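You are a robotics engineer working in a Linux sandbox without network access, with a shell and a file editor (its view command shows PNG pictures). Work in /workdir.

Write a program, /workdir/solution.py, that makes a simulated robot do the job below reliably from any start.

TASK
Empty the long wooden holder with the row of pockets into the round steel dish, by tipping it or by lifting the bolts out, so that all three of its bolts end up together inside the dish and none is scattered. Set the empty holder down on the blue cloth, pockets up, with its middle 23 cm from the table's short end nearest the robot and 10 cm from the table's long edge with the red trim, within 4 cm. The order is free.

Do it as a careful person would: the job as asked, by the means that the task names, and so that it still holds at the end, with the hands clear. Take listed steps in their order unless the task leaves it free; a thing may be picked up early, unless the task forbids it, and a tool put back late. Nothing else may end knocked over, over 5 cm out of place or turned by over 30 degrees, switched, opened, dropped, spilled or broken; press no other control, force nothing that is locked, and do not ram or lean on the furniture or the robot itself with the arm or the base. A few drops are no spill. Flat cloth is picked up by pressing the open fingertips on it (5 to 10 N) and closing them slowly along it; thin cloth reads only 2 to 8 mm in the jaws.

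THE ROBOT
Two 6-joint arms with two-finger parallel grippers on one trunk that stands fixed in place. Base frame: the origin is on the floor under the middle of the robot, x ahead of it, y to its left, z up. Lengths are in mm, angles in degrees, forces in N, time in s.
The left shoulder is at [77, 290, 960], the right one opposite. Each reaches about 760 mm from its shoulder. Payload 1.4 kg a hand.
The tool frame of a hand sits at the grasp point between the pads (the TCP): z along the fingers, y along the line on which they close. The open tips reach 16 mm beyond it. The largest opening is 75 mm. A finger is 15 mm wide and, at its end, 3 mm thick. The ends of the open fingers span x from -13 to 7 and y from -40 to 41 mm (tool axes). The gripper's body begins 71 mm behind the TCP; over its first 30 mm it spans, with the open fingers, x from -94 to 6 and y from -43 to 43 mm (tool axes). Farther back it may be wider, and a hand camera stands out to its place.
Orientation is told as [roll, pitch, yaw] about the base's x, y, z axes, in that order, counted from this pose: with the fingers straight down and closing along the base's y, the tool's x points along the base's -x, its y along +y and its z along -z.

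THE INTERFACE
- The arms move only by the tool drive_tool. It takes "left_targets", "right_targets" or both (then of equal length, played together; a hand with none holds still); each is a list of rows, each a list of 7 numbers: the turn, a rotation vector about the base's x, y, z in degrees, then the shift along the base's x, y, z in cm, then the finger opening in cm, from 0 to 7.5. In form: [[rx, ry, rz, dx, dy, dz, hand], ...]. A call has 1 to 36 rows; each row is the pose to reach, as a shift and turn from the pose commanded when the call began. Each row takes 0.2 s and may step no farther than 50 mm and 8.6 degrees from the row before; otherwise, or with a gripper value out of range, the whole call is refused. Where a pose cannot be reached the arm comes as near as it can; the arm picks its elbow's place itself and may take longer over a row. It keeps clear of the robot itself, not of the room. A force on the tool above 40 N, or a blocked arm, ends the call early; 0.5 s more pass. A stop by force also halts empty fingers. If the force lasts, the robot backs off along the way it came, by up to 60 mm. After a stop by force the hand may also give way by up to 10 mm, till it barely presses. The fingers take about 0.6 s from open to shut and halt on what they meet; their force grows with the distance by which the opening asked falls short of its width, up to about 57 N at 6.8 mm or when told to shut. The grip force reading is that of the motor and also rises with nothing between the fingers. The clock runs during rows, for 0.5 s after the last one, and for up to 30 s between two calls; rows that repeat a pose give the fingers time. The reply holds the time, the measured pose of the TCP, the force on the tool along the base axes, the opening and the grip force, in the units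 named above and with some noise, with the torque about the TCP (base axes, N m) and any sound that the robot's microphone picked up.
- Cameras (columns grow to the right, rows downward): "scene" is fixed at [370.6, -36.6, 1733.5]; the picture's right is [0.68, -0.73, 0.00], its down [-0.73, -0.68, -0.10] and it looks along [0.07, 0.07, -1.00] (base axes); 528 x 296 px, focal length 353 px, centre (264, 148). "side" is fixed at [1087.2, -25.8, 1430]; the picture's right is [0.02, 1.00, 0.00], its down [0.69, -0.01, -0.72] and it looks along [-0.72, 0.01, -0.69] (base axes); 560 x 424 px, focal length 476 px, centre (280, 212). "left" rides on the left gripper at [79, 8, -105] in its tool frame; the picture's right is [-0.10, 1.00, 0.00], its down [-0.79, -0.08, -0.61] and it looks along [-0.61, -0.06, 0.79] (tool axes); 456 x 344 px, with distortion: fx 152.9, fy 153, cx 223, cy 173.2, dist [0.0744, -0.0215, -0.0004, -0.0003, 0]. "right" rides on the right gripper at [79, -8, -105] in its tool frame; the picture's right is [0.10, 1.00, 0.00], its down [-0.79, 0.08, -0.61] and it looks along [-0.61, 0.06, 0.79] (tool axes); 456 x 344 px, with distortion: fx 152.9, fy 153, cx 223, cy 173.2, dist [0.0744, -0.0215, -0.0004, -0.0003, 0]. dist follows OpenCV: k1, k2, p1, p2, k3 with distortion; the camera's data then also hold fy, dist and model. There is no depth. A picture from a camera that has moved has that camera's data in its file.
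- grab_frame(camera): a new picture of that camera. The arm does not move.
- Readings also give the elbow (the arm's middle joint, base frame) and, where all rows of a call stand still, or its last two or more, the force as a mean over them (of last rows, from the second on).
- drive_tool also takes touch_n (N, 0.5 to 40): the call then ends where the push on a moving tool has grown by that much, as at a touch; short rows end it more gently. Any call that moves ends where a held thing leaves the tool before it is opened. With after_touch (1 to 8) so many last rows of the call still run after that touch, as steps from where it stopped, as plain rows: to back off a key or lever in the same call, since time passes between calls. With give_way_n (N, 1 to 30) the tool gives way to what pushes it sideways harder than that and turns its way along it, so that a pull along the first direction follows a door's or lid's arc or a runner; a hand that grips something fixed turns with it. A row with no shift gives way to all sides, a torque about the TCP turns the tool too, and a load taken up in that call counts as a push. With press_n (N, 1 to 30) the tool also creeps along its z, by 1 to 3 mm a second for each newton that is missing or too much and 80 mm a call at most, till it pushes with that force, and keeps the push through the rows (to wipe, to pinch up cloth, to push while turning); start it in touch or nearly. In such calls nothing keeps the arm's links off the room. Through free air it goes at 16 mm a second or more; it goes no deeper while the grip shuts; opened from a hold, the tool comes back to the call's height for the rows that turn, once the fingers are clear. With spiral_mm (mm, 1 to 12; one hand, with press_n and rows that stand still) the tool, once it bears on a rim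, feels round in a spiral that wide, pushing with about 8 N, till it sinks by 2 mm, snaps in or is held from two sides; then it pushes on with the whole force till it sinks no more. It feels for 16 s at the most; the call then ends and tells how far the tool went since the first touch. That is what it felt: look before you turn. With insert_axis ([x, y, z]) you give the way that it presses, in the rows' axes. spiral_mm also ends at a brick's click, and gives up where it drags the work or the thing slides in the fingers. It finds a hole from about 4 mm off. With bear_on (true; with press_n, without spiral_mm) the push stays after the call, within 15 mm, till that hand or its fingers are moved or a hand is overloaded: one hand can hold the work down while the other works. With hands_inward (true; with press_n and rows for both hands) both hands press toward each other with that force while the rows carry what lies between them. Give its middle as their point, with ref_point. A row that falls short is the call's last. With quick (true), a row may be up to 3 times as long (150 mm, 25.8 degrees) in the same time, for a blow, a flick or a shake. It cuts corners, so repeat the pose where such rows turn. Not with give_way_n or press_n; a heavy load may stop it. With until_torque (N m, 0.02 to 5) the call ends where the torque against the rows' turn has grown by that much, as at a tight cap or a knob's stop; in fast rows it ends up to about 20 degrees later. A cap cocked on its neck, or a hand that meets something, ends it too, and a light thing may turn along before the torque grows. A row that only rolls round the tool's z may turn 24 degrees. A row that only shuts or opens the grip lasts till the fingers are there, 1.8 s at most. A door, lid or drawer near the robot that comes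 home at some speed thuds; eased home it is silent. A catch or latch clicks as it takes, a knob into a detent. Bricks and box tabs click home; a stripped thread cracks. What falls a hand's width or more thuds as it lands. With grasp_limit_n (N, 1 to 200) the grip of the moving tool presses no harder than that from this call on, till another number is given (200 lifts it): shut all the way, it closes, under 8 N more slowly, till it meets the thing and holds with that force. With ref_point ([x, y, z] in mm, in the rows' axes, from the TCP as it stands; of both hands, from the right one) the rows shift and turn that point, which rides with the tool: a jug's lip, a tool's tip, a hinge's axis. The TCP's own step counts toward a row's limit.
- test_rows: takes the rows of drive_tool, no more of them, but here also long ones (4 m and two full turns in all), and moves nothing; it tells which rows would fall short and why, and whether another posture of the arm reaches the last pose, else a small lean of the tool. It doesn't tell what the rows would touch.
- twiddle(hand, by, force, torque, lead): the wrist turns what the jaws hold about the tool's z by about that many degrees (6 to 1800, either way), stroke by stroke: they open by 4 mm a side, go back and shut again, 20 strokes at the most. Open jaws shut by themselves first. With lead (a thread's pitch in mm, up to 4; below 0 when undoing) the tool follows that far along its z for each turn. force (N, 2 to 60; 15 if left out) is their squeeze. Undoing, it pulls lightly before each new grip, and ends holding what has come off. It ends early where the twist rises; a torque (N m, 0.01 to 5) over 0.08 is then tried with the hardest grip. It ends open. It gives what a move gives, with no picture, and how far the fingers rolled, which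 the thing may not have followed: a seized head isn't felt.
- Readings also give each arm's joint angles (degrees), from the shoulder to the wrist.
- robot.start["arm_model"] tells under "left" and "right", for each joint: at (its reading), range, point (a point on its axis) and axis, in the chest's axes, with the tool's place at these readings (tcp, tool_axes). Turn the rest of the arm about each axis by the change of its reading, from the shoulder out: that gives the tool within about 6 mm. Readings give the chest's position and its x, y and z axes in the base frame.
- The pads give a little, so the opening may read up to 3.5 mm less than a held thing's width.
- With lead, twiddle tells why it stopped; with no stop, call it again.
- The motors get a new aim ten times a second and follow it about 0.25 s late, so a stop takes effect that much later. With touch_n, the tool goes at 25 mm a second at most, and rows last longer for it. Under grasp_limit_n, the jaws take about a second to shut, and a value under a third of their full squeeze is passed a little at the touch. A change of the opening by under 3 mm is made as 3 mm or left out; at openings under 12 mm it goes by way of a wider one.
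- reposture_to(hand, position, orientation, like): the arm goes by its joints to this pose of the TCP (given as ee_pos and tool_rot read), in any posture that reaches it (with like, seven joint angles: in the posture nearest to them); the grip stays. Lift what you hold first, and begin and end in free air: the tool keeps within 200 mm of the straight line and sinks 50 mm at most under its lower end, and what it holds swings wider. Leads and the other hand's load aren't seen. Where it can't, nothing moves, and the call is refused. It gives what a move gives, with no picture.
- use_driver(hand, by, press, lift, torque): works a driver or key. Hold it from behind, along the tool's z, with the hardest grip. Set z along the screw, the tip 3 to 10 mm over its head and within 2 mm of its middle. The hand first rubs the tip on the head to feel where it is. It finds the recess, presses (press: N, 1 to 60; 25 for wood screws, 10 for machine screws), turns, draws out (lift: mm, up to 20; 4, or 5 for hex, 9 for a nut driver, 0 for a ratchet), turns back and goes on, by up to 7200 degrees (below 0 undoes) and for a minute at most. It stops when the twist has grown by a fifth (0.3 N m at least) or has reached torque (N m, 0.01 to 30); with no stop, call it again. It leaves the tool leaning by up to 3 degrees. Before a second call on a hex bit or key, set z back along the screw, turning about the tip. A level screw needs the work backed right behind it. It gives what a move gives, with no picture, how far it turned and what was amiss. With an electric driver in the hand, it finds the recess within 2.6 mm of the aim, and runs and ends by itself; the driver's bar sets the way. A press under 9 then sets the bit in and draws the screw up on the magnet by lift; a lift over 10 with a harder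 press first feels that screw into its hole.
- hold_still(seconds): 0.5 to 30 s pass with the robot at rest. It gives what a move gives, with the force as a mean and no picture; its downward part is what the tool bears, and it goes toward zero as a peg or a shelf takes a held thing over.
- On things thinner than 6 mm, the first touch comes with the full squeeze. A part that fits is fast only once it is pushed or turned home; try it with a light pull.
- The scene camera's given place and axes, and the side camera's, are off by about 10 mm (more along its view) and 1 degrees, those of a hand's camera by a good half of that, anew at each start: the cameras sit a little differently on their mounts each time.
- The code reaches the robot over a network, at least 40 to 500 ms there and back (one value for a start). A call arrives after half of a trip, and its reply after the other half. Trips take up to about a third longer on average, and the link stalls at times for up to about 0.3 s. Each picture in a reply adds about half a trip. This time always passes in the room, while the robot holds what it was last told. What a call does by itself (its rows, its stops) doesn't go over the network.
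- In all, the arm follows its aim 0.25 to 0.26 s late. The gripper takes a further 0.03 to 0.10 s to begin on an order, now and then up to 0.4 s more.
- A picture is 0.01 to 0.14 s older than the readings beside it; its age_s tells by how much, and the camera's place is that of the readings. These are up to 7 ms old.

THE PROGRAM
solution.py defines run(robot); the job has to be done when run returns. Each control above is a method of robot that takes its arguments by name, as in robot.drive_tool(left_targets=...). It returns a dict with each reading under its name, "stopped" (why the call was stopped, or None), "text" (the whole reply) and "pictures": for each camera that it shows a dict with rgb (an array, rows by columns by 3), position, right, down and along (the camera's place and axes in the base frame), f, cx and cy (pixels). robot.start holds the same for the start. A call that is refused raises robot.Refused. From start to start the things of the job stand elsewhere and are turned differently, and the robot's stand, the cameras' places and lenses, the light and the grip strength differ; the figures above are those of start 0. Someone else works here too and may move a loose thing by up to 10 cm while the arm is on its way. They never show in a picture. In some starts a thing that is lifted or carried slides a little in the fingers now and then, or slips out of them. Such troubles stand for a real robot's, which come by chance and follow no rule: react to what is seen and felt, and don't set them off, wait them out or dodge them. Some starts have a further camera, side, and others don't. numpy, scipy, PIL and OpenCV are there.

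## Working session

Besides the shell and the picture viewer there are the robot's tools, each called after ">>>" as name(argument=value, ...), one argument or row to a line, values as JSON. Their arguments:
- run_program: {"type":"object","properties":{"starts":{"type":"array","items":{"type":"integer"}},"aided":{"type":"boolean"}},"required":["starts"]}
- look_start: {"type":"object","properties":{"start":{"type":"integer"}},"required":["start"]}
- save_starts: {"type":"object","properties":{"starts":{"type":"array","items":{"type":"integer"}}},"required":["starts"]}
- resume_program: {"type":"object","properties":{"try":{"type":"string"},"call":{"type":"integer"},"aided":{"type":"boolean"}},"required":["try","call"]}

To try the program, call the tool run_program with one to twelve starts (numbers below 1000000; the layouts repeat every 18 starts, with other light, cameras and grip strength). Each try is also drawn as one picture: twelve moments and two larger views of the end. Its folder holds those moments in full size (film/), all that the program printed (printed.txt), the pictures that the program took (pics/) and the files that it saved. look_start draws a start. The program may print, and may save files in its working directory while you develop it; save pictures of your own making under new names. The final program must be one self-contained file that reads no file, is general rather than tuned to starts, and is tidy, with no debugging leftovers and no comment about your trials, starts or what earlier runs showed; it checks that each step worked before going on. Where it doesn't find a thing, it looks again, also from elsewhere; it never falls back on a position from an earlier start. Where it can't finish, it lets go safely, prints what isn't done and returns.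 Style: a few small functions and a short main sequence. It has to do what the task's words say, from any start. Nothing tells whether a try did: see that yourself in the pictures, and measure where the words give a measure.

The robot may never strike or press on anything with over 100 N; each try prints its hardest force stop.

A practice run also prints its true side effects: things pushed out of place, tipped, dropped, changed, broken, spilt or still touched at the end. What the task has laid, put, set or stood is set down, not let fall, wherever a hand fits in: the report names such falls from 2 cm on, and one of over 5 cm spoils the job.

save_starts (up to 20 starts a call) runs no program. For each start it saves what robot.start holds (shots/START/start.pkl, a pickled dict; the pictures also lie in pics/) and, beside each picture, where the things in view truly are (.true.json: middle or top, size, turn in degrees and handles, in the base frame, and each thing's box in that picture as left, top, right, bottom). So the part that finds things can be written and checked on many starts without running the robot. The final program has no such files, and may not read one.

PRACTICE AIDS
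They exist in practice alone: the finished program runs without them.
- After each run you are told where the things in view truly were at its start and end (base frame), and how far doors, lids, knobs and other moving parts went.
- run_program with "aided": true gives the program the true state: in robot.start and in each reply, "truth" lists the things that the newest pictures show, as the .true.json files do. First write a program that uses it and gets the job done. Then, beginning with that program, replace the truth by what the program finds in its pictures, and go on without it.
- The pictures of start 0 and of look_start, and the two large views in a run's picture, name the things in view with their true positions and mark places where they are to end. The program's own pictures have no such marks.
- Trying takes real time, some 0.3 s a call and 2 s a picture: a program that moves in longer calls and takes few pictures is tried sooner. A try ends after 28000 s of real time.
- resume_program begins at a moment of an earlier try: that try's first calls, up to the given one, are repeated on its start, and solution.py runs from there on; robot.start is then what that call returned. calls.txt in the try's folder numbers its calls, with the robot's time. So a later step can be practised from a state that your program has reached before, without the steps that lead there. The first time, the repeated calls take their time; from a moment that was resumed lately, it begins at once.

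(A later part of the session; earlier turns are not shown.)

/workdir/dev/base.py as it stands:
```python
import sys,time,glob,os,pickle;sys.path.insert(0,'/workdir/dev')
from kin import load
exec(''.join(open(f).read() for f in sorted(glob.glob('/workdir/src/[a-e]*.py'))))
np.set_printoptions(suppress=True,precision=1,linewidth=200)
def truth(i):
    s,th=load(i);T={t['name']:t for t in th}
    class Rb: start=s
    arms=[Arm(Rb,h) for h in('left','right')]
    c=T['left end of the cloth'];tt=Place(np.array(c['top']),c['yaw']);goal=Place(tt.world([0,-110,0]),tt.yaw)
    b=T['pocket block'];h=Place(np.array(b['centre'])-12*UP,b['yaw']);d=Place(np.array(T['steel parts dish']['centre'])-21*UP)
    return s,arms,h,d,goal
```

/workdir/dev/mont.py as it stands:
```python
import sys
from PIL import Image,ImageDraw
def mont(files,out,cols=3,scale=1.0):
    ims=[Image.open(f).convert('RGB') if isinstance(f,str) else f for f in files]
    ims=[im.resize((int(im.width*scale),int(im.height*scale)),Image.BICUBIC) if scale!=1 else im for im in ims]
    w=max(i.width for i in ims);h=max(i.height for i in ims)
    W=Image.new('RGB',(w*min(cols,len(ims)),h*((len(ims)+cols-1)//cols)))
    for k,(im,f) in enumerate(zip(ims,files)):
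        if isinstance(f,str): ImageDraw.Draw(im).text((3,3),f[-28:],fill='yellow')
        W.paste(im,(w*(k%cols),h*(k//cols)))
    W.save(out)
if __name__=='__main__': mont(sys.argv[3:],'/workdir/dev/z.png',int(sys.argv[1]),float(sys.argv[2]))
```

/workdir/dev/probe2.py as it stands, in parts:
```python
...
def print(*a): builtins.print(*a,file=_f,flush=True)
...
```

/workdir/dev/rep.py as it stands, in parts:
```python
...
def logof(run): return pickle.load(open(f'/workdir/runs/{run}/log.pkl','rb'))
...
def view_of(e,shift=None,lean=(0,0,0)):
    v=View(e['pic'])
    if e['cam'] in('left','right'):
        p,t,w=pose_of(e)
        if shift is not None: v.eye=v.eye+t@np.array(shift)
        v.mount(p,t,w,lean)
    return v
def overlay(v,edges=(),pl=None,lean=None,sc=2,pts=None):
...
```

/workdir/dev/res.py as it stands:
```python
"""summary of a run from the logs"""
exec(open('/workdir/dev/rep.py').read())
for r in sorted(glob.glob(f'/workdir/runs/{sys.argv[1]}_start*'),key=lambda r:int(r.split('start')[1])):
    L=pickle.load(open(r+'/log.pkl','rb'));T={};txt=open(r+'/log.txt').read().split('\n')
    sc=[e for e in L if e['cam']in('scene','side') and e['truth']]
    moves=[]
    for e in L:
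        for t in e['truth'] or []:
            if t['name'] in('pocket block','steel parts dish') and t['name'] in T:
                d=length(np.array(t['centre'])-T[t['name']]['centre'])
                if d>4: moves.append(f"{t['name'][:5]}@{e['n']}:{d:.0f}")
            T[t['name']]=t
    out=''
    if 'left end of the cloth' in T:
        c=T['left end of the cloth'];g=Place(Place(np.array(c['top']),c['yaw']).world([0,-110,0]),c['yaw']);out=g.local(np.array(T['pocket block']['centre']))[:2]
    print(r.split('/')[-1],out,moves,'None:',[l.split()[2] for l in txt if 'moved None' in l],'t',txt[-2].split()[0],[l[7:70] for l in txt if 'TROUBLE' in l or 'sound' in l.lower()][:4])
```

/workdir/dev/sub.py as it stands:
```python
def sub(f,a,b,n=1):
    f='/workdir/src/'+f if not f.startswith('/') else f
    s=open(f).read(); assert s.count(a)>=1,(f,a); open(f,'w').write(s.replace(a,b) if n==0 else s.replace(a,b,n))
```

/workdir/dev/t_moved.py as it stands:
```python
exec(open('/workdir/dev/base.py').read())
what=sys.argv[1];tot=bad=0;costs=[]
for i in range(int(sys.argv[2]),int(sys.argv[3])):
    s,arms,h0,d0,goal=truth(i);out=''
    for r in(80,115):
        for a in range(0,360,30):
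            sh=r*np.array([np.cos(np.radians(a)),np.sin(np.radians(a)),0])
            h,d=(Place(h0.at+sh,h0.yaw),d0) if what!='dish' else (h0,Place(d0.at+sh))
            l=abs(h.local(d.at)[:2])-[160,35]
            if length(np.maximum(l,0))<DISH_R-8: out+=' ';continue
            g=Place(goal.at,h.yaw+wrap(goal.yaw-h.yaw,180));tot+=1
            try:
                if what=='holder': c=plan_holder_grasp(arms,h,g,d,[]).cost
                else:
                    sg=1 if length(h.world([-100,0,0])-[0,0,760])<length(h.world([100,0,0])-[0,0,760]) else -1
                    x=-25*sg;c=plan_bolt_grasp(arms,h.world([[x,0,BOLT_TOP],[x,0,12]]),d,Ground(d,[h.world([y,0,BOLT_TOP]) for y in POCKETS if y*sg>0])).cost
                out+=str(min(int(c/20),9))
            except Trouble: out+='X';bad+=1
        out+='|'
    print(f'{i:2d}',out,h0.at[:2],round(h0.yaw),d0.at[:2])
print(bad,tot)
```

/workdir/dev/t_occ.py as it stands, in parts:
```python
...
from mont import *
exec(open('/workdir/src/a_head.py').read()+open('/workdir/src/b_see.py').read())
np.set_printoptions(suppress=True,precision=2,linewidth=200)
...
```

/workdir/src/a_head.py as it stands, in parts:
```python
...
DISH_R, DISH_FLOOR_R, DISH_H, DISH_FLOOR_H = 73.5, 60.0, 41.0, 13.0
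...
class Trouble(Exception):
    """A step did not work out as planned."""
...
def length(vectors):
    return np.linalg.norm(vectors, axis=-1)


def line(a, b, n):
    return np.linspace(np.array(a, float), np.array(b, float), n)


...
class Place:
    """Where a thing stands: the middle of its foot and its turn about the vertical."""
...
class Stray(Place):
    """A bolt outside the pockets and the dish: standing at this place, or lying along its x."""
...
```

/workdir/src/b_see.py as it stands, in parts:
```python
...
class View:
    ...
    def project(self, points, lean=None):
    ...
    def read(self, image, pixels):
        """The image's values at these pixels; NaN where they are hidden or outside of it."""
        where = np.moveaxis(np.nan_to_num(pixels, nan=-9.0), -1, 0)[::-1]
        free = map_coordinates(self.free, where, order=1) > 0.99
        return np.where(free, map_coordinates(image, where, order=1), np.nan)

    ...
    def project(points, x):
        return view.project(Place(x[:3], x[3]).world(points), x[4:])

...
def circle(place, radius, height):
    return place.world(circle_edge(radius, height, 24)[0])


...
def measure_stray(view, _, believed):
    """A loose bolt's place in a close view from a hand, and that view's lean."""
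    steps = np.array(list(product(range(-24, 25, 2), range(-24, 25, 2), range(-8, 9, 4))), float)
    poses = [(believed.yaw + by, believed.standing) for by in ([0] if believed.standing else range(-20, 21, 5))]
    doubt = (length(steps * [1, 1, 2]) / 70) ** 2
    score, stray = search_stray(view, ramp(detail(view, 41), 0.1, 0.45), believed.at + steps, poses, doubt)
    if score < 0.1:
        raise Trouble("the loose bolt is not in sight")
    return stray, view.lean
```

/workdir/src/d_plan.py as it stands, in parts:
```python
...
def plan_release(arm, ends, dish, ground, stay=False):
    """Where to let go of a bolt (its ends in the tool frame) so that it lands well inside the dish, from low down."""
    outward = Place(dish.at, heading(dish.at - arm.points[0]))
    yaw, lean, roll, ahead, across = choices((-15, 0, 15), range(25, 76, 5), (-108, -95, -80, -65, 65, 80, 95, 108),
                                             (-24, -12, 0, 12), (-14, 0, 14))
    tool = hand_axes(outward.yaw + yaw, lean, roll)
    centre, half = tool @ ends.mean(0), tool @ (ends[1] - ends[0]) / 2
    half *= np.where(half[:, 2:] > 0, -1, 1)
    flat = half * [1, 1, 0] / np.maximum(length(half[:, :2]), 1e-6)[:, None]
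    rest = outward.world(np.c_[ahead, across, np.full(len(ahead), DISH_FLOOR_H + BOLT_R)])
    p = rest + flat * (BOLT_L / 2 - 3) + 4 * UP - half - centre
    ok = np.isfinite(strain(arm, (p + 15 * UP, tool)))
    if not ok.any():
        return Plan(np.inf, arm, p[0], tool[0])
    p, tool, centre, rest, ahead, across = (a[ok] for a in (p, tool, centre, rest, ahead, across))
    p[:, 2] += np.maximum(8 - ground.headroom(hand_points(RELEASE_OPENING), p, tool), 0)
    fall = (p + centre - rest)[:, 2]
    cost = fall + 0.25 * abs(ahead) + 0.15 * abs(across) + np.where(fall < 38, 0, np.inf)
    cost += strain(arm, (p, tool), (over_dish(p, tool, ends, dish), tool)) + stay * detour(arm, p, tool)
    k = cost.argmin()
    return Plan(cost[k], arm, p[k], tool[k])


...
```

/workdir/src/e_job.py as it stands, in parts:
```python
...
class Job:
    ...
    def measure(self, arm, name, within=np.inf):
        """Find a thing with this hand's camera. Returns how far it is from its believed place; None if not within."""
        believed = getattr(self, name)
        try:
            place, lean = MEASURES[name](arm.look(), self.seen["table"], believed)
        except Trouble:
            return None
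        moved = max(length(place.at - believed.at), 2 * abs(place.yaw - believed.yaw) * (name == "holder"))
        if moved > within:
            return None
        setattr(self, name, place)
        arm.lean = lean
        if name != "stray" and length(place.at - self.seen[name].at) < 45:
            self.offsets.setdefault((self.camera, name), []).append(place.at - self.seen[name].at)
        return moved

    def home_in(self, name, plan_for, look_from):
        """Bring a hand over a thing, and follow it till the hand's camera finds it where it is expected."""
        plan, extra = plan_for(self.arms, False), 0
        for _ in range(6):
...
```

```bash
cd /workdir && cat > /tmp/e7.py <<'EOF'
exec(open('/workdir/dev/sub.py').read())
sub('d_plan.py','(-24, -12, 0, 12), (-14, 0, 14))','(-38, -24, -12, 0, 12), (-14, 0, 14))')
sub('d_plan.py','''    cost = fall + 0.25 * abs(ahead) + 0.15 * abs(across) + np.where(fall < 38, 0, np.inf)
''','''    cost = np.interp(fall, (0, 38, 46), (0, 38, 90), right=np.inf) + np.interp(abs(ahead), (0, 24, 38), (0, 6, 35))
    cost += 0.15 * abs(across)
''')
sub('e_job.py','''        setattr(self, name, place)
        arm.lean = lean
        if name != "stray" and length(place.at - self.seen[name].at) < 45:
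            self.offsets.setdefault((self.camera, name), []).append(place.at - self.seen[name].at)
        return moved
''','''        setattr(self, name, place)
        arm.lean = lean
        if name != "stray":
            offsets = self.offsets.setdefault((self.camera, name), [])
            offsets.append(place.at - self.seen[name].at)
            if moved > 35 and len(offsets) > 1:
                raise Trouble(f"the {name} is not where it was")
        return moved
''')
EOF
python3 /tmp/e7.py; (python3 dev/t_moved.py dish 0 9 > /tmp/a.txt & python3 dev/t_moved.py dish 9 18 > /tmp/b.txt; wait); cat /tmp/a.txt /tmp/b.txt | cut -c1-70 | grep -E "^.. .*[4-9X].*\||^[0-9]+ [0-9]+$"
cat > /tmp/t.py <<'EOF'
exec(open('/workdir/dev/rep.py').read())
import re
ims=[]
for r in ('014_start9','014_start6','013_start0','013_start13','014_start5'):
    LL=logof(r);log=open(f'/workdir/runs/{r}/log.txt').read()
    ms=re.findall(r'measure (\w+) moved (\S+) at \[(.*?)\] (\S+) lean \[(.*?)\] shift \[(.*?)\]',log)
    H=[e for e in LL if e['cam'] in('left','right')];n=0
    for k,(e,m) in enumerate(zip(H,ms)):
        if m[0]!='stray' or (k and ms[k-1][0]=='stray' and k>1 and ms[k-2][0]=='stray'): continue
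        at,lean,shift=(np.array(m[i].split(),float) for i in(2,4,5));v=view_of(e,shift,lean)
        t=min([t for t in e['truth'] if 'bolt' in t['name']] or [dict(centre=at,tilt=0)],key=lambda t:length((t['centre']-at)[:2]))
        s=Stray(at,float(m[3]),t['tilt']<45);print(r,e['n'],m[1],at,t['centre'],t['tilt'])
        ims.append(overlay(v,pts=v.project(line(*s.ends,12)),sc=1).crop((78,20,378,260)))
mont(ims[:12],'/workdir/dev/z.png',4,1)
EOF
python3 /tmp/t.py
```

```text
 3 2322111   12|XX4211    23| [ 625. -126.] -36 [714.  -7.]
 6 422111    24|X42111    2X| [545.  -2.] -44 [739.  25.]
 7 221111    22|521111    13| [537. -13.] -45 [713.  12.]
 8 2322111  112|X422111   12| [ 593. -129.] -34 [719. -12.]
5 158
13 342211    22|XX521      4| [ 632. -109.] -45 [724. -17.]
15 2211111  112|522111    12| [ 590. -123.] -47 [705.   2.]
2 166
014_start9 22 None [625.1 -27.3 760. ] [633.0, -34.0, 792.0] 0
014_start9 24 None [625.1 -27.3 760. ] [633.0, -34.0, 792.0] 0
014_start9 91 15.0 [628.8 -38.6 768. ] [633.0, -34.0, 792.0] 0
014_start9 93 7.2 [634.8 -38.6 772. ] [633.0, -34.0, 792.0] 0
014_start9 125 9.2 [598.9 -10.3 752. ] [605.0, -22.0, 792.0] 0
014_start6 7 14.1 [577.9 103.5 760. ] [492.0, 51.0, 804.0] 0
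014_start6 10 2.8 [579.9 105.5 760. ] [492.0, 51.0, 804.0] 0
013_start0 19 16.6 [435.3 106.  756. ] [430.0, 110.0, 765.0] 92
013_start0 21 4.9 [433.3 108.  760. ] [430.0, 110.0, 765.0] 92
013_start13 19 10.0 [583.3 -33.2 776. ] [582.0, -25.0, 816.0] 0
```

View /workdir/dev/z.png

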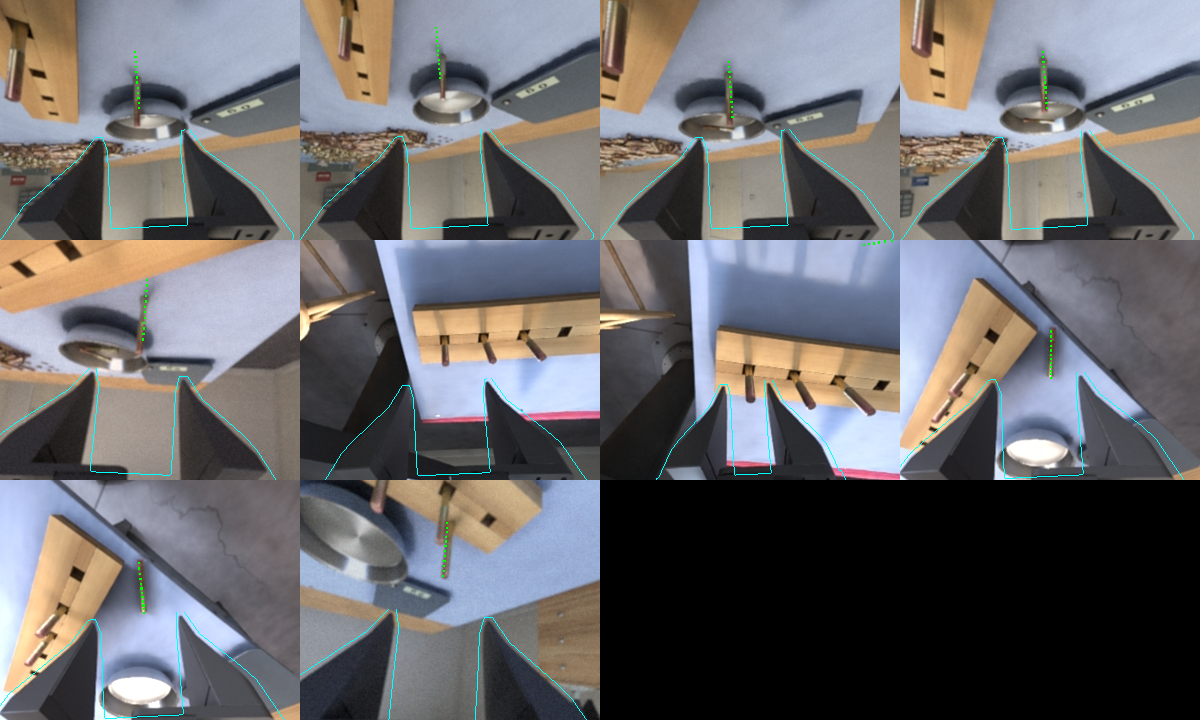

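```bash
cd /workdir && cat > /tmp/e8.py <<'EOF'
exec(open('/workdir/dev/sub.py').read())
sub('b_see.py','''    """A loose bolt's place in a close view from a hand, and that view's lean."""''','''    """A loose bolt's place in a close view from a hand (as the overview gave it, if unclear), and that view's lean."""''')
sub('b_see.py','''    if score < 0.1:
        raise Trouble("the loose bolt is not in sight")
    return stray, view.lean
''','''    return stray if score > 0.1 else believed, view.lean
''')
EOF
grep -c "the loose bolt is not in sight" src/b_see.py && python3 /tmp/e8.py; grep -n "is not where it was" src/e_job.py; grep -n "(-38, -24" src/d_plan.py; echo '{}' > dev/drops.json; dev/build.sh
```

```text
1
113:                raise Trouble(f"the {name} is not where it was")
94:                                             (-38, -24, -12, 0, 12), (-14, 0, 14))
1383 solution.py
```

>>> run_program(
  starts=[111,113,114,116,121,123,119,117,110,112],
)

```text
start 111: the program ran to its end; ended at 210 s after 90 calls; force stops 0; side effects: none; picture: runs/015_start111/film.png
truly, at the start (base frame, mm): cone bolt middle [523.0, -53.0, 804.0], turned -36.0 degrees; steel parts dish middle [714.0, -7.0, 781.0], turned -45.0 degrees; cone bolt middle [564.0, -82.0, 804.0], turned -16.0 degrees; sleeved bolt middle [605.0, -111.0, 804.0], turned 4.0 degrees; pocket block middle [625.0, -126.0, 772.0], turned -36.0 degrees; left end of the cloth top [516.0, -21.0, 760.0], turned -45.0 degrees; key bunch middle [683.0, -347.0, 767.0], turned -45.0 degrees
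truly, at the end (base frame, mm): cone bolt middle [707.0, -26.0, 779.0], turned -108.0 degrees; steel parts dish middle [714.0, -7.0, 781.0], turned -45.0 degrees; cone bolt middle [720.0, -11.0, 784.0], turned -5.0 degrees; sleeved bolt middle [727.0, -12.0, 790.0], turned 63.0 degrees; pocket block middle [447.0, -94.0, 772.0], turned -44.0 degrees; left end of the cloth top [516.0, -21.0, 760.0], turned -45.0 degrees
truly, parts that move: digital scale tare button slides from 0 (shut) to 2 (open) mm: -0 at the start, -0 to -0 on the way, -0 at the end; black-headed key turns from 0 (shut) to 50 (open) degrees: 0 at the start, 0 to 0 on the way, 0 at the end; steel key turns from 0 (shut) to 50 (open) degrees: -0 at the start, -0 to -0 on the way, -0 at the end

start 113: the program ran to its end; ended at 199 s after 87 calls; force stops 0; side effects: none; picture: runs/015_start113/film.png
truly, at the start (base frame, mm): cone bolt middle [523.0, 71.0, 804.0], turned -45.0 degrees; steel parts dish middle [703.0, 75.0, 781.0], turned -45.0 degrees; cone bolt middle [558.0, 36.0, 804.0], turned -25.0 degrees; sleeved bolt middle [593.0, 1.0, 804.0], turned -5.0 degrees; pocket block middle [611.0, -17.0, 772.0], turned -45.0 degrees; left end of the cloth top [622.0, -57.0, 760.0], turned -45.0 degrees
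truly, at the end (base frame, mm): cone bolt middle [695.0, 81.0, 779.0], turned 37.0 degrees; steel parts dish middle [703.0, 75.0, 781.0], turned -45.0 degrees; cone bolt middle [701.0, 106.0, 783.0], turned -83.0 degrees; sleeved bolt middle [701.0, 64.0, 785.0], turned 81.0 degrees; pocket block middle [546.0, -124.0, 772.0], turned -45.0 degrees; left end of the cloth top [622.0, -57.0, 760.0], turned -45.0 degrees
truly, parts that move: digital scale tare button slides from 0 (shut) to 2 (open) mm: -0 at the start, -0 to -0 on the way, -0 at the end; black-headed key turns from 0 (shut) to 50 (open) degrees: 0 at the start, 0 to 0 on the way, 0 at the end; steel key turns from 0 (shut) to 50 (open) degrees: -0 at the start, -0 to -0 on the way, -0 at the end

start 114: the program ran to its end; ended at 171 s after 79 calls; force stops 0; side effects: none; picture: runs/015_start114/film.png
truly, at the start (base frame, mm): cone bolt middle [456.0, 86.0, 804.0], turned -44.0 degrees; steel parts dish middle [739.0, 25.0, 781.0], turned 163.0 degrees; cone bolt middle [492.0, 51.0, 804.0], turned -24.0 degrees; sleeved bolt middle [527.0, 16.0, 804.0], turned -4.0 degrees; pocket block middle [545.0, -2.0, 772.0], turned -44.0 degrees; left end of the cloth top [552.0, -56.0, 760.0], turned -45.0 degrees; digital scale tare button middle [653.0, 188.0, 779.0], slid to -0.0 (shut 0.0, open 2.0)
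truly, at the end (base frame, mm): cone bolt middle [751.0, 63.0, 779.0], turned 54.0 degrees; steel parts dish middle [739.0, 25.0, 781.0], turned 163.0 degrees; cone bolt middle [755.0, 49.0, 779.0], turned -130.0 degrees; sleeved bolt middle [733.0, 39.0, 779.0], turned 73.0 degrees; pocket block middle [473.0, -124.0, 772.0], turned -46.0 degrees; left end of the cloth top [552.0, -56.0, 760.0], turned -45.0 degrees
truly, parts that move: digital scale tare button slides from 0 (shut) to 2 (open) mm: -0 at the start, -0 to -0 on the way, -0 at the end; black-headed key turns from 0 (shut) to 50 (open) degrees: 0 at the start, 0 to 0 on the way, 0 at the end; steel key turns from 0 (shut) to 50 (open) degrees: -0 at the start, -0 to -0 on the way, -0 at the end

start 116: the program ran to its end; ended at 177 s after 84 calls; force stops 0; side effects: none; picture: runs/015_start116/film.png
truly, at the start (base frame, mm): cone bolt middle [490.0, -59.0, 804.0], turned -34.0 degrees; steel parts dish middle [719.0, -12.0, 781.0], turned -45.0 degrees; cone bolt middle [531.0, -87.0, 804.0], turned -14.0 degrees; sleeved bolt middle [573.0, -115.0, 804.0], turned 6.0 degrees; pocket block middle [593.0, -129.0, 772.0], turned -34.0 degrees; left end of the cloth top [552.0, -57.0, 760.0], turned -45.0 degrees
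truly, at the end (base frame, mm): cone bolt middle [710.0, 23.0, 779.0], turned 84.0 degrees; steel parts dish middle [719.0, -12.0, 781.0], turned -45.0 degrees; cone bolt middle [717.0, -25.0, 779.0], turned -38.0 degrees; sleeved bolt middle [708.0, -17.0, 779.0], turned -39.0 degrees; pocket block middle [478.0, -125.0, 772.0], turned -45.0 degrees; left end of the cloth top [552.0, -57.0, 760.0], turned -45.0 degrees
truly, parts that move: digital scale tare button slides from 0 (shut) to 2 (open) mm: -0 at the start, -0 to -0 on the way, -0 at the end; black-headed key turns from 0 (shut) to 50 (open) degrees: 0 at the start, 0 to 0 on the way, 0 at the end; steel key turns from 0 (shut) to 50 (open) degrees: -0 at the start, -0 to -0 on the way, -0 at the end

start 121: the program ran to its end; ended at 190 s after 94 calls; force stops 0; side effects: none; picture: runs/015_start121/film.png
truly, at the start (base frame, mm): cone bolt middle [544.0, -20.0, 804.0], turned -45.0 degrees; steel parts dish middle [724.0, -17.0, 781.0], turned -45.0 degrees; cone bolt middle [579.0, -56.0, 804.0], turned -25.0 degrees; sleeved bolt middle [615.0, -91.0, 804.0], turned -5.0 degrees; pocket block middle [632.0, -109.0, 772.0], turned -45.0 degrees; left end of the cloth top [516.0, -21.0, 760.0], turned -45.0 degrees
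truly, at the end (base frame, mm): cone bolt middle [718.0, -56.0, 779.0], turned 80.0 degrees; steel parts dish middle [724.0, -17.0, 781.0], turned -45.0 degrees; cone bolt middle [722.0, -14.0, 779.0], turned -36.0 degrees; sleeved bolt middle [688.0, -4.0, 779.0], turned -49.0 degrees; pocket block middle [441.0, -98.0, 772.0], turned -45.0 degrees; left end of the cloth top [516.0, -21.0, 760.0], turned -45.0 degrees
truly, parts that move: digital scale tare button slides from 0 (shut) to 2 (open) mm: -0 at the start, -0 to -0 on the way, -0 at the end; black-headed key turns from 0 (shut) to 50 (open) degrees: 0 at the start, 0 to 0 on the way, 0 at the end; steel key turns from 0 (shut) to 50 (open) degrees: -0 at the start, -0 to -0 on the way, -0 at the end
Trying again: the holder is not where it was.

start 123: the program ran to its end; ended at 171 s after 80 calls; force stops 0; side effects: none; picture: runs/015_start123/film.png
truly, at the start (base frame, mm): cone bolt middle [504.0, -32.0, 804.0], turned -47.0 degrees; steel parts dish middle [705.0, 2.0, 781.0], turned -45.0 degrees; cone bolt middle [539.0, -68.0, 804.0], turned -27.0 degrees; sleeved bolt middle [573.0, -105.0, 804.0], turned -7.0 degrees; pocket block middle [590.0, -123.0, 772.0], turned -47.0 degrees; left end of the cloth top [516.0, -21.0, 760.0], turned -45.0 degrees; key bunch middle [683.0, -347.0, 767.0], turned -45.0 degrees
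truly, at the end (base frame, mm): cone bolt middle [707.0, -8.0, 779.0], turned 91.0 degrees; steel parts dish middle [705.0, 2.0, 781.0], turned -45.0 degrees; cone bolt middle [665.0, 28.0, 779.0], turned -40.0 degrees; sleeved bolt middle [713.0, -24.0, 783.0], turned 158.0 degrees; pocket block middle [436.0, -86.0, 772.0], turned -46.0 degrees; left end of the cloth top [516.0, -21.0, 760.0], turned -45.0 degrees
truly, parts that move: digital scale tare button slides from 0 (shut) to 2 (open) mm: -0 at the start, -0 to -0 on the way, -0 at the end; black-headed key turns from 0 (shut) to 50 (open) degrees: 0 at the start, 0 to 0 on the way, 0 at the end; steel key turns from 0 (shut) to 50 (open) degrees: -0 at the start, -0 to -0 on the way, -0 at the end

start 119: the program ran to its end; ended at 169 s after 78 calls; force stops 0; side effects: none; picture: runs/015_start119/film.png
truly, at the start (base frame, mm): cone bolt middle [485.0, 102.0, 804.0], turned -63.0 degrees; steel parts dish middle [672.0, 106.0, 781.0], turned -45.0 degrees; cone bolt middle [508.0, 57.0, 804.0], turned -43.0 degrees; sleeved bolt middle [530.0, 13.0, 804.0], turned -23.0 degrees; pocket block middle [542.0, -10.0, 772.0], turned -63.0 degrees; left end of the cloth top [516.0, -21.0, 760.0], turned -45.0 degrees
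truly, at the end (base frame, mm): cone bolt middle [691.0, 151.0, 779.0], turned 62.0 degrees; steel parts dish middle [672.0, 106.0, 781.0], turned -45.0 degrees; cone bolt middle [684.0, 137.0, 779.0], turned 130.0 degrees; sleeved bolt middle [656.0, 100.0, 779.0], turned -86.0 degrees; pocket block middle [442.0, -92.0, 772.0], turned -45.0 degrees; left end of the cloth top [516.0, -21.0, 760.0], turned -45.0 degrees
truly, parts that move: digital scale tare button slides from 0 (shut) to 2 (open) mm: -0 at the start, -0 to -0 on the way, -0 at the end; black-headed key turns from 0 (shut) to 50 (open) degrees: 0 at the start, 0 to 0 on the way, 0 at the end; steel key turns from 0 (shut) to 50 (open) degrees: -0 at the start, -0 to -0 on the way, -0 at the end

start 117: the program ran to its end; ended at 176 s after 86 calls; force stops 0; side effects: none; picture: runs/015_start117/film.png
truly, at the start (base frame, mm): cone bolt middle [494.0, 83.0, 804.0], turned -75.0 degrees; steel parts dish middle [701.0, -100.0, 781.0], turned -90.0 degrees; cone bolt middle [507.0, 34.0, 804.0], turned -55.0 degrees; sleeved bolt middle [520.0, -14.0, 804.0], turned -35.0 degrees; pocket block middle [527.0, -38.0, 772.0], turned -75.0 degrees; left end of the cloth top [500.0, -80.0, 760.0], turned -90.0 degrees; key bunch middle [387.0, -428.0, 767.0], turned -90.0 degrees; black-headed key middle [442.0, -426.0, 763.0], turned to 0.0 degrees (shut 0.0, open 50.0); steel key middle [423.0, -446.0, 766.0], turned to -0.0 degrees (shut 0.0, open 50.0)
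truly, at the end (base frame, mm): cone bolt middle [692.0, -102.0, 779.0], turned -94.0 degrees; steel parts dish middle [701.0, -100.0, 781.0], turned -90.0 degrees; cone bolt middle [664.0, -120.0, 779.0], turned -152.0 degrees; sleeved bolt middle [697.0, -108.0, 785.0], turned 111.0 degrees; pocket block middle [402.0, -78.0, 772.0], turned -90.0 degrees; left end of the cloth top [500.0, -80.0, 760.0], turned -90.0 degrees; key bunch middle [387.0, -428.0, 767.0], turned -90.0 degrees; steel key middle [423.0, -446.0, 766.0], turned to -0.0 degrees (shut 0.0, open 50.0); expansion sleeve middle [368.0, -635.0, 766.0], turned -87.0 degrees; flat washer middle [417.0, -571.0, 761.0], turned 153.0 degrees; black-headed key middle [442.0, -426.0, 763.0], turned to 0.0 degrees (shut 0.0, open 50.0); flat washer middle [420.0, -602.0, 761.0], turned -20.0 degrees; expansion sleeve middle [377.0, -657.0, 766.0], turned 91.0 degrees; flat washer middle [436.0, -586.0, 761.0], turned 74.0 degrees; flat washer middle [445.0, -597.0, 766.0], turned 46.0 degrees; expansion sleeve middle [378.0, -670.0, 766.0], turned 89.0 degrees
truly, parts that move: black-headed key turns from 0 (shut) to 50 (open) degrees: 0 at the start, 0 to 0 on the way, 0 at the end; steel key turns from 0 (shut) to 50 (open) degrees: -0 at the start, -0 to -0 on the way, -0 at the end; digital scale tare button slides from 0 (shut) to 2 (open) mm: -0 at the start, -0 to -0 on the way, -0 at the end

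start 110: the program ran to its end; ended at 197 s after 83 calls; force stops 0; side effects: none; picture: runs/015_start110/film.png
truly, at the start (base frame, mm): cone bolt middle [468.0, 51.0, 804.0], turned -92.0 degrees; steel parts dish middle [600.0, -108.0, 781.0], turned -90.0 degrees; cone bolt middle [466.0, 1.0, 804.0], turned -72.0 degrees; sleeved bolt middle [464.0, -49.0, 804.0], turned -52.0 degrees; pocket block middle [463.0, -74.0, 772.0], turned -92.0 degrees; left end of the cloth top [450.0, 70.0, 760.0], turned -90.0 degrees; key bunch middle [337.0, -278.0, 767.0], turned -90.0 degrees; black-headed key middle [391.0, -276.0, 763.0], turned to 0.0 degrees (shut 0.0, open 50.0); steel key middle [373.0, -296.0, 766.0], turned to -0.0 degrees (shut 0.0, open 50.0); flat washer middle [367.0, -421.0, 761.0], turned 153.0 degrees; flat washer middle [386.0, -436.0, 761.0], turned 74.0 degrees; expansion sleeve middle [455.0, -406.0, 766.0], turned 127.0 degrees; flat washer middle [429.0, -429.0, 764.0], turned -26.0 degrees; flat washer middle [395.0, -447.0, 766.0], turned 46.0 degrees; flat washer middle [370.0, -452.0, 761.0], turned -20.0 degrees; flat washer middle [417.0, -442.0, 769.0], turned -158.0 degrees
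truly, at the end (base frame, mm): cone bolt middle [567.0, -134.0, 779.0], turned -136.0 degrees; steel parts dish middle [600.0, -108.0, 781.0], turned -90.0 degrees; cone bolt middle [604.0, -117.0, 779.0], turned 93.0 degrees; sleeved bolt middle [582.0, -102.0, 779.0], turned -87.0 degrees; pocket block middle [344.0, 69.0, 772.0], turned -91.0 degrees; left end of the cloth top [450.0, 70.0, 760.0], turned -90.0 degrees; expansion sleeve middle [318.0, -485.0, 766.0], turned -87.0 degrees; expansion sleeve middle [327.0, -507.0, 766.0], turned 91.0 degrees; expansion sleeve middle [328.0, -520.0, 766.0], turned 89.0 degrees; expansion sleeve middle [331.0, -535.0, 766.0], turned 89.0 degrees; expansion sleeve middle [328.0, -550.0, 766.0], turned 90.0 degrees; expansion sleeve middle [335.0, -566.0, 766.0], turned -87.0 degrees; flat washer middle [371.0, -486.0, 767.0], turned 174.0 degrees; flat washer middle [367.0, -477.0, 764.0], turned 120.0 degrees; flat washer middle [387.0, -485.0, 772.0], turned 125.0 degrees; flat washer middle [373.0, -503.0, 763.0], turned 36.0 degrees
truly, parts that move: black-headed key turns from 0 (shut) to 50 (open) degrees: 0 at the start, 0 to 0 on the way, 0 at the end; steel key turns from 0 (shut) to 50 (open) degrees: -0 at the start, -0 to -0 on the way, -0 at the end; digital scale tare button slides from 0 (shut) to 2 (open) mm: -0 at the start, -0 to -0 on the way, -0 at the end

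start 112: the program ran to its end; ended at 175 s after 80 calls; force stops 0; side effects: none; picture: runs/015_start112/film.png
truly, at the start (base frame, mm): cone bolt middle [429.0, 99.0, 804.0], turned -89.0 degrees; steel parts dish middle [611.0, -130.0, 781.0], turned -99.0 degrees; cone bolt middle [430.0, 49.0, 804.0], turned -69.0 degrees; sleeved bolt middle [431.0, -1.0, 804.0], turned -49.0 degrees; pocket block middle [432.0, -26.0, 772.0], turned -89.0 degrees; left end of the cloth top [400.0, 20.0, 760.0], turned -90.0 degrees; key bunch middle [287.0, -328.0, 767.0], turned -90.0 degrees; black-headed key middle [341.0, -326.0, 763.0], turned to 0.0 degrees (shut 0.0, open 50.0); steel key middle [323.0, -346.0, 766.0], turned to -0.0 degrees (shut 0.0, open 50.0); expansion sleeve middle [570.0, -295.0, 766.0], turned 18.0 degrees; expansion sleeve middle [588.0, -310.0, 788.0], turned -159.0 degrees; expansion sleeve middle [593.0, -288.0, 777.0], turned -65.0 degrees; expansion sleeve middle [600.0, -300.0, 788.0], turned 16.0 degrees; expansion sleeve middle [516.0, -396.0, 777.0], turned 146.0 degrees; expansion sleeve middle [449.0, -437.0, 766.0], turned 165.0 degrees; expansion sleeve middle [405.0, -456.0, 766.0], turned 127.0 degrees
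truly, at the end (base frame, mm): cone bolt middle [644.0, -101.0, 779.0], turned 59.0 degrees; steel parts dish middle [611.0, -130.0, 781.0], turned -99.0 degrees; cone bolt middle [611.0, -123.0, 779.0], turned -141.0 degrees; sleeved bolt middle [580.0, -104.0, 779.0], turned -21.0 degrees; pocket block middle [296.0, 17.0, 772.0], turned -90.0 degrees; left end of the cloth top [400.0, 20.0, 760.0], turned -90.0 degrees; expansion sleeve middle [268.0, -535.0, 766.0], turned -87.0 degrees; expansion sleeve middle [276.0, -557.0, 766.0], turned 91.0 degrees; flat washer middle [321.0, -536.0, 767.0], turned 174.0 degrees; flat washer middle [317.0, -471.0, 761.0], turned 153.0 degrees; flat washer middle [336.0, -530.0, 771.0], turned -5.0 degrees; flat washer middle [317.0, -527.0, 764.0], turned 120.0 degrees; flat washer middle [337.0, -535.0, 772.0], turned 125.0 degrees; flat washer middle [320.0, -502.0, 761.0], turned -20.0 degrees; flat washer middle [324.0, -521.0, 764.0], turned -40.0 degrees; flat washer middle [351.0, -529.0, 774.0], turned -57.0 degrees
truly, parts that move: black-headed key turns from 0 (shut) to 50 (open) degrees: 0 at the start, 0 to 0 on the way, 0 at the end; steel key turns from 0 (shut) to 50 (open) degrees: -0 at the start, -0 to -0 on the way, -0 at the end; digital scale tare button slides from 0 (shut) to 2 (open) mm: -0 at the start, -0 to -0 on the way, -0 at the end
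```

```bash
cd /workdir && python3 dev/res.py 015 | cut -c1-170; grep -E "survey|TROUBLE|measure|plan_" runs/015_start121/log.txt | sed -e 's/goal \[.*full/full/' -e 's/lean.*err/err/' | cut -c1-140 | head -24; grep -h "bolt_signs" runs/015_start*/log.txt | awk '$1<10' | cut -c1-70
```

```text
015_start110  [] None: ['dish', 'dish'] t 196.5 []
015_start111  [] None: [] t 209.2 []
015_start112  [] None: [] t 174.6 []
015_start113  [] None: ['dish'] t 198.7 []
015_start114  [] None: [] t 170.4 []
015_start116  [] None: [] t 176.3 []
015_start117  [] None: [] t 175.4 []
015_start119  [] None: [] t 169.0 []
015_start121  [] None: [] t 189.7 ['measure TROUBLE the holder is not where it was']
015_start123  [] None: [] t 170.6 []
   6.6 survey scene holder [ 625.9 -109.6] -44.0 dish [714.4 -14.8] full [-25, -75, -125] stray None delivered 0 (0.7s)
   6.6 plan_bolt_grasp left cost 33.4 p [534.7 -20.5 823.5] z [ 14.3 -24.8 -49.6] y 30 side 0 (0.7s)
  12.6 measure holder moved 9.7 at [ 635.5 -109.8  759.2] -44.7 lean [-0.6 -1.8  1.4] shift [-7.7 -1.8  1.2] (0.5s)
  12.6 plan_bolt_grasp left cost 38.5 p [545.9 -19.6 822.3] z [ 12.1 -33.1 -45.2] y 20 side 0 (0.3s)
  17.4 measure holder moved 3.0 at [ 636.5 -110.6  756.5] -44.8 lean [-0.1 -1.6  1.5] shift [-8.  -1.6  1.8] (0.5s)
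  26.9 measure dish moved 14.9 at [729.1 -12.9 761.7] -0.0 lean [-1.3 -1.3  1.5] shift [-8.  -1.6  1.8] (0.2s)
  29.0 measure dish moved 1.5 at [729.7 -14.1 761.1] -0.0 lean [-1.8 -1.   1.5] shift [-8.  -1.6  1.8] (0.2s)
  33.5 measure dish moved 1.9 at [728.4 -15.  760.1] 0.0 lean [-1.2 -1.5  1.5] shift [-8.  -1.6  1.8] (0.2s)
  45.6 survey scene holder [ 625.7 -109.5] -44.0 dish [714.4 -14.7] full [-25, -75] stray None delivered 1 (0.7s)
  45.6 plan_bolt_grasp right cost 37.3 p [580.5 -59.8 823.2] z [ 22.7  27.  -45.2] y 140 side 0 (0.3s)
  51.1 measure holder moved 12.3 at [ 640.7 -107.7  749. ] -44.2 lean [ 2.8 -4.9  0.3] shift [ 1.4 -1.9 -1.7] (0.6s)
  51.1 plan_bolt_grasp right cost 81.8 p [585.6 -57.  811.8] z [ 26.5  31.6 -39.8] y 140 side 0 (0.1s)
  53.3 measure holder moved 2.5 at [ 641.7 -109.9  748.4] -44.3 lean [ 2.8 -4.8  0.6] shift [ 1.5 -2.  -1.4] (0.6s)
  53.3 plan_bolt_grasp right cost 85.6 p [586.4 -58.8 811.2] z [ 31.6  26.5 -39.8] y 130 side 0 (0.1s)
  58.0 measure holder moved 2.5 at [ 640.3 -108.5  746.8] -44.3 lean [ 2.8 -4.5  0.5] shift [ 1.4 -2.  -1.2] (0.6s)
  68.3 measure dish moved 14.2 at [734.4 -15.9 746.9] -0.0 lean [ 1.  -4.   0.5] shift [ 1.4 -2.  -1.2] (0.2s)
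  70.1 measure dish moved 1.1 at [734.9 -15.2 746.3] 0.0 lean [ 1.1 -3.9  0.5] shift [ 1.4 -2.  -1.2] (0.2s)
  74.5 measure dish moved 2.8 at [735.4 -14.4 743.6] 0.0 lean [ 1.5 -4.   0.5] shift [ 1.4 -2.  -1.2] (0.2s)
  86.0 survey scene holder [ 626.1 -110.1] -44.0 dish [714.5 -14.7] full [-25] stray None delivered 2 (0.6s)
  86.0 plan_bolt_grasp right cost 47.0 p [620.9 -92.5 823.2] z [ 33.1  12.1 -45.2] y 110 side 0 (0.2s)
  91.3 measure holder moved 10.2 at [ 641.6 -109.2  749.8] -44.0 lean [ 2.9 -5.2  0.6] shift [ 1.5 -2.  -1.1] (0.5s)
  91.3 plan_bolt_grasp right cost 76.3 p [621.6 -91.9 812.7] z [ 41.2   0.  -39.8] y 90 side 0 (0.1s)
  93.8 measure holder moved 1.5 at [ 641.8 -110.7  749.8] -44.0 lean [ 3.4 -5.5  0.7] shift [ 1.5 -2.1 -1. ] (0.5s)
  93.8 plan_bolt_grasp right cost 76.7 p [621.7 -93.3 812.6] z [ 41.2   0.  -39.8] y 90 side 0 (0.1s)
   5.8 bolt_signs [21.8 19.6 18.5  1.5  1.9  1.9] (0.0s)
   7.0 bolt_signs [12.8 12.  13.5  1.8  2.6  1.7] (0.0s)
   6.4 bolt_signs [20.8 19.1 25.3  2.7  3.6  4.6] (0.0s)
   6.9 bolt_signs [17.8 16.4 11.6  1.8  3.2  2.4] (0.0s)
   6.4 bolt_signs [17.7 16.4 11.7  1.9  3.7  3.4] (0.0s)
   6.7 bolt_signs [10.6 13.6 16.1  1.1  1.7  2.6] (0.0s)
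   6.0 bolt_signs [24.5 28.2 30.   3.1  2.2  3.2] (0.0s)
   6.8 bolt_signs [26.6 22.3 24.   3.   2.4  3.3] (0.0s)
   6.6 bolt_signs [23.3 24.8 25.2  3.5  4.5  5.1] (0.0s)
   6.2 bolt_signs [19.8 16.8 16.6  1.7  1.   2.3] (0.0s)
```

```bash
cd /workdir && grep -E "survey|TROUBLE|measure|plan_" runs/015_start121/log.txt | sed -e 's/goal \[.*full/full/' -e 's/lean.*//' | cut -c1-120 | sed -n 28,40p; for s in 110 113; do grep -E "measure dish" runs/015_start$s/log.txt | sed -e 's/shift.*//' | cut -c1-100; echo; done
cat > /tmp/t.py <<'EOF'
exec(open('/workdir/dev/rep.py').read())
import re
ims=[]
for r in sorted(glob.glob('/workdir/runs/01[2345]_start*')):
    r=r.split('/')[-1];LL=logof(r);log=open(f'/workdir/runs/{r}/log.txt').read()
    ms=re.findall(r'measure (\w+) (?:moved (\S+) at \[(.*?)\] (\S+) lean \[(.*?)\] shift (?:\[(.*?)\]|None)|TROUBLE)',log)
    H=[e for e in LL if e['cam'] in('left','right')]
    for k,(e,m) in enumerate(zip(H,ms)):
        if m[0]!='dish' or m[1]!='None': continue
        at,lean,shift=(np.array((m[i] or '0 0 0').split(),float) for i in(2,4,5));v=view_of(e,shift,lean)
        print(r,e['n'],end='; ');ims.append(overlay(v,pts=v.project(circle(Place(at),DISH_R,DISH_H)),sc=1))
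mont(ims[:6],'/workdir/dev/z.png',3,1)
EOF
python3 /tmp/t.py
```

```text
 115.7 measure dish moved 3.3 at [736.  -14.4 742.8] 0.0 
 127.2 survey scene holder [ 625.6 -109.9] -43.9 dish [714.5 -14.8] full [] stray None delivered 3 (0.6s)
 127.2 plan_holder_grasp left cost 61.2 p [-105.     0.    21.5] z [ 32.9   0.  -46.9] y 90 side -1.0 (0.1s)
 132.9 measure TROUBLE the holder is not where it was
 142.4 survey scene holder [585.  -60.5] -43.9 dish [714.2 -14.6] full [] stray None delivered 3 (0.6s)
 142.4 plan_holder_grasp left cost 31.2 p [-45.    0.   21.5] z [ 32.9   0.  -46.9] y 90 side -1.0 (0.1s)
 148.1 measure holder moved 6.4 at [594.6 -58.6 757.5] -43.9 
 148.1 plan_holder_grasp left cost 30.7 p [-25.    0.   21.5] z [ 32.9   0.  -46.9] y 90 side -1.0 (0.1s)
 150.9 measure holder moved 2.1 at [596.  -59.7 758.7] -43.8 
 189.7 survey scene holder [ 433.8 -101.6] -44.3 dish [713.8 -14.6] full [] stray None delivered 3 (0.6s)
  32.5 measure dish moved 19.0 at [ 601.  -110.6  765.7] -0.0 lean [ 1. -1.  0.] 
  35.0 measure dish moved 1.1 at [ 600.4 -110.2  766.5] 0.0 lean [ 1.6 -0.6  0. ] 
  40.6 measure dish moved None at [ 600.4 -110.2  766.5] 0.0 lean [ 1.6 -0.6  0. ] 
  50.0 measure dish moved 1.5 at [ 600.9 -109.   765.9] 0.0 lean [ 1.4 -0.3  0. ] 
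  55.2 measure dish moved None at [ 600.9 -109.   765.9] 0.0 lean [ 1.4 -0.3  0. ] 
  93.5 measure dish moved 5.0 at [ 599.2 -111.1  760.5] -0.0 lean [-2.9  1.   2.6] 
  98.6 measure dish moved 2.5 at [ 601.1 -109.7  759.6] 0.0 lean [-3.3  0.2  2.6] 
 135.3 measure dish moved 6.8 at [ 602.4 -107.9  763.7] 0.0 lean [-1.9 -0.2  3.4] 
 141.1 measure dish moved 2.7 at [ 603.7 -108.2  761.4] -0.0 lean [-3.6  0.4  3.4] 

  32.5 measure dish moved 14.9 at [700.8  70.3 767.5] 0.0 lean [-2.8  3.5  1.4] 
  35.2 measure dish moved 5.0 at [699.3  65.9 769.4] 0.0 lean [-3.7  3.7  1.4] 
  41.1 measure dish moved 3.1 at [699.1  67.4 766.7] 0.0 lean [-3.4  3.7  1.4] 
  76.7 measure dish moved 16.6 at [703.8  71.7 775.5] 0.0 lean [-1.5  3.9  2. ] 
  79.1 measure dish moved 1.8 at [703.9  72.  777.2] 0.0 lean [-1.7  3.9  2. ] 
  84.7 measure dish moved 3.1 at [702.3  71.9 774.5] -0.0 lean [-2.2  4.6  2. ] 
 123.1 measure dish moved None at [703.8  71.9 760. ] 0.0 lean [-2.6  5.1  1.3] 
 125.7 measure dish moved 17.8 at [702.4  70.8 777.7] -0.0 lean [-2.4  4.4  1.3] 
 128.6 measure dish moved 3.4 at [700.2  68.3 778. ] -0.0 lean [-2.4  4.   1.3] 
 135.0 measure dish moved 3.0 at [699.4  69.  775.3] -0.0 lean [-2.3  3.9  1.3] 

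012_start56 22; 012_start56 28; 013_start13 31; 014_start13 31; 015_start110 18; 015_start110 24; 015_start113 55; 
```

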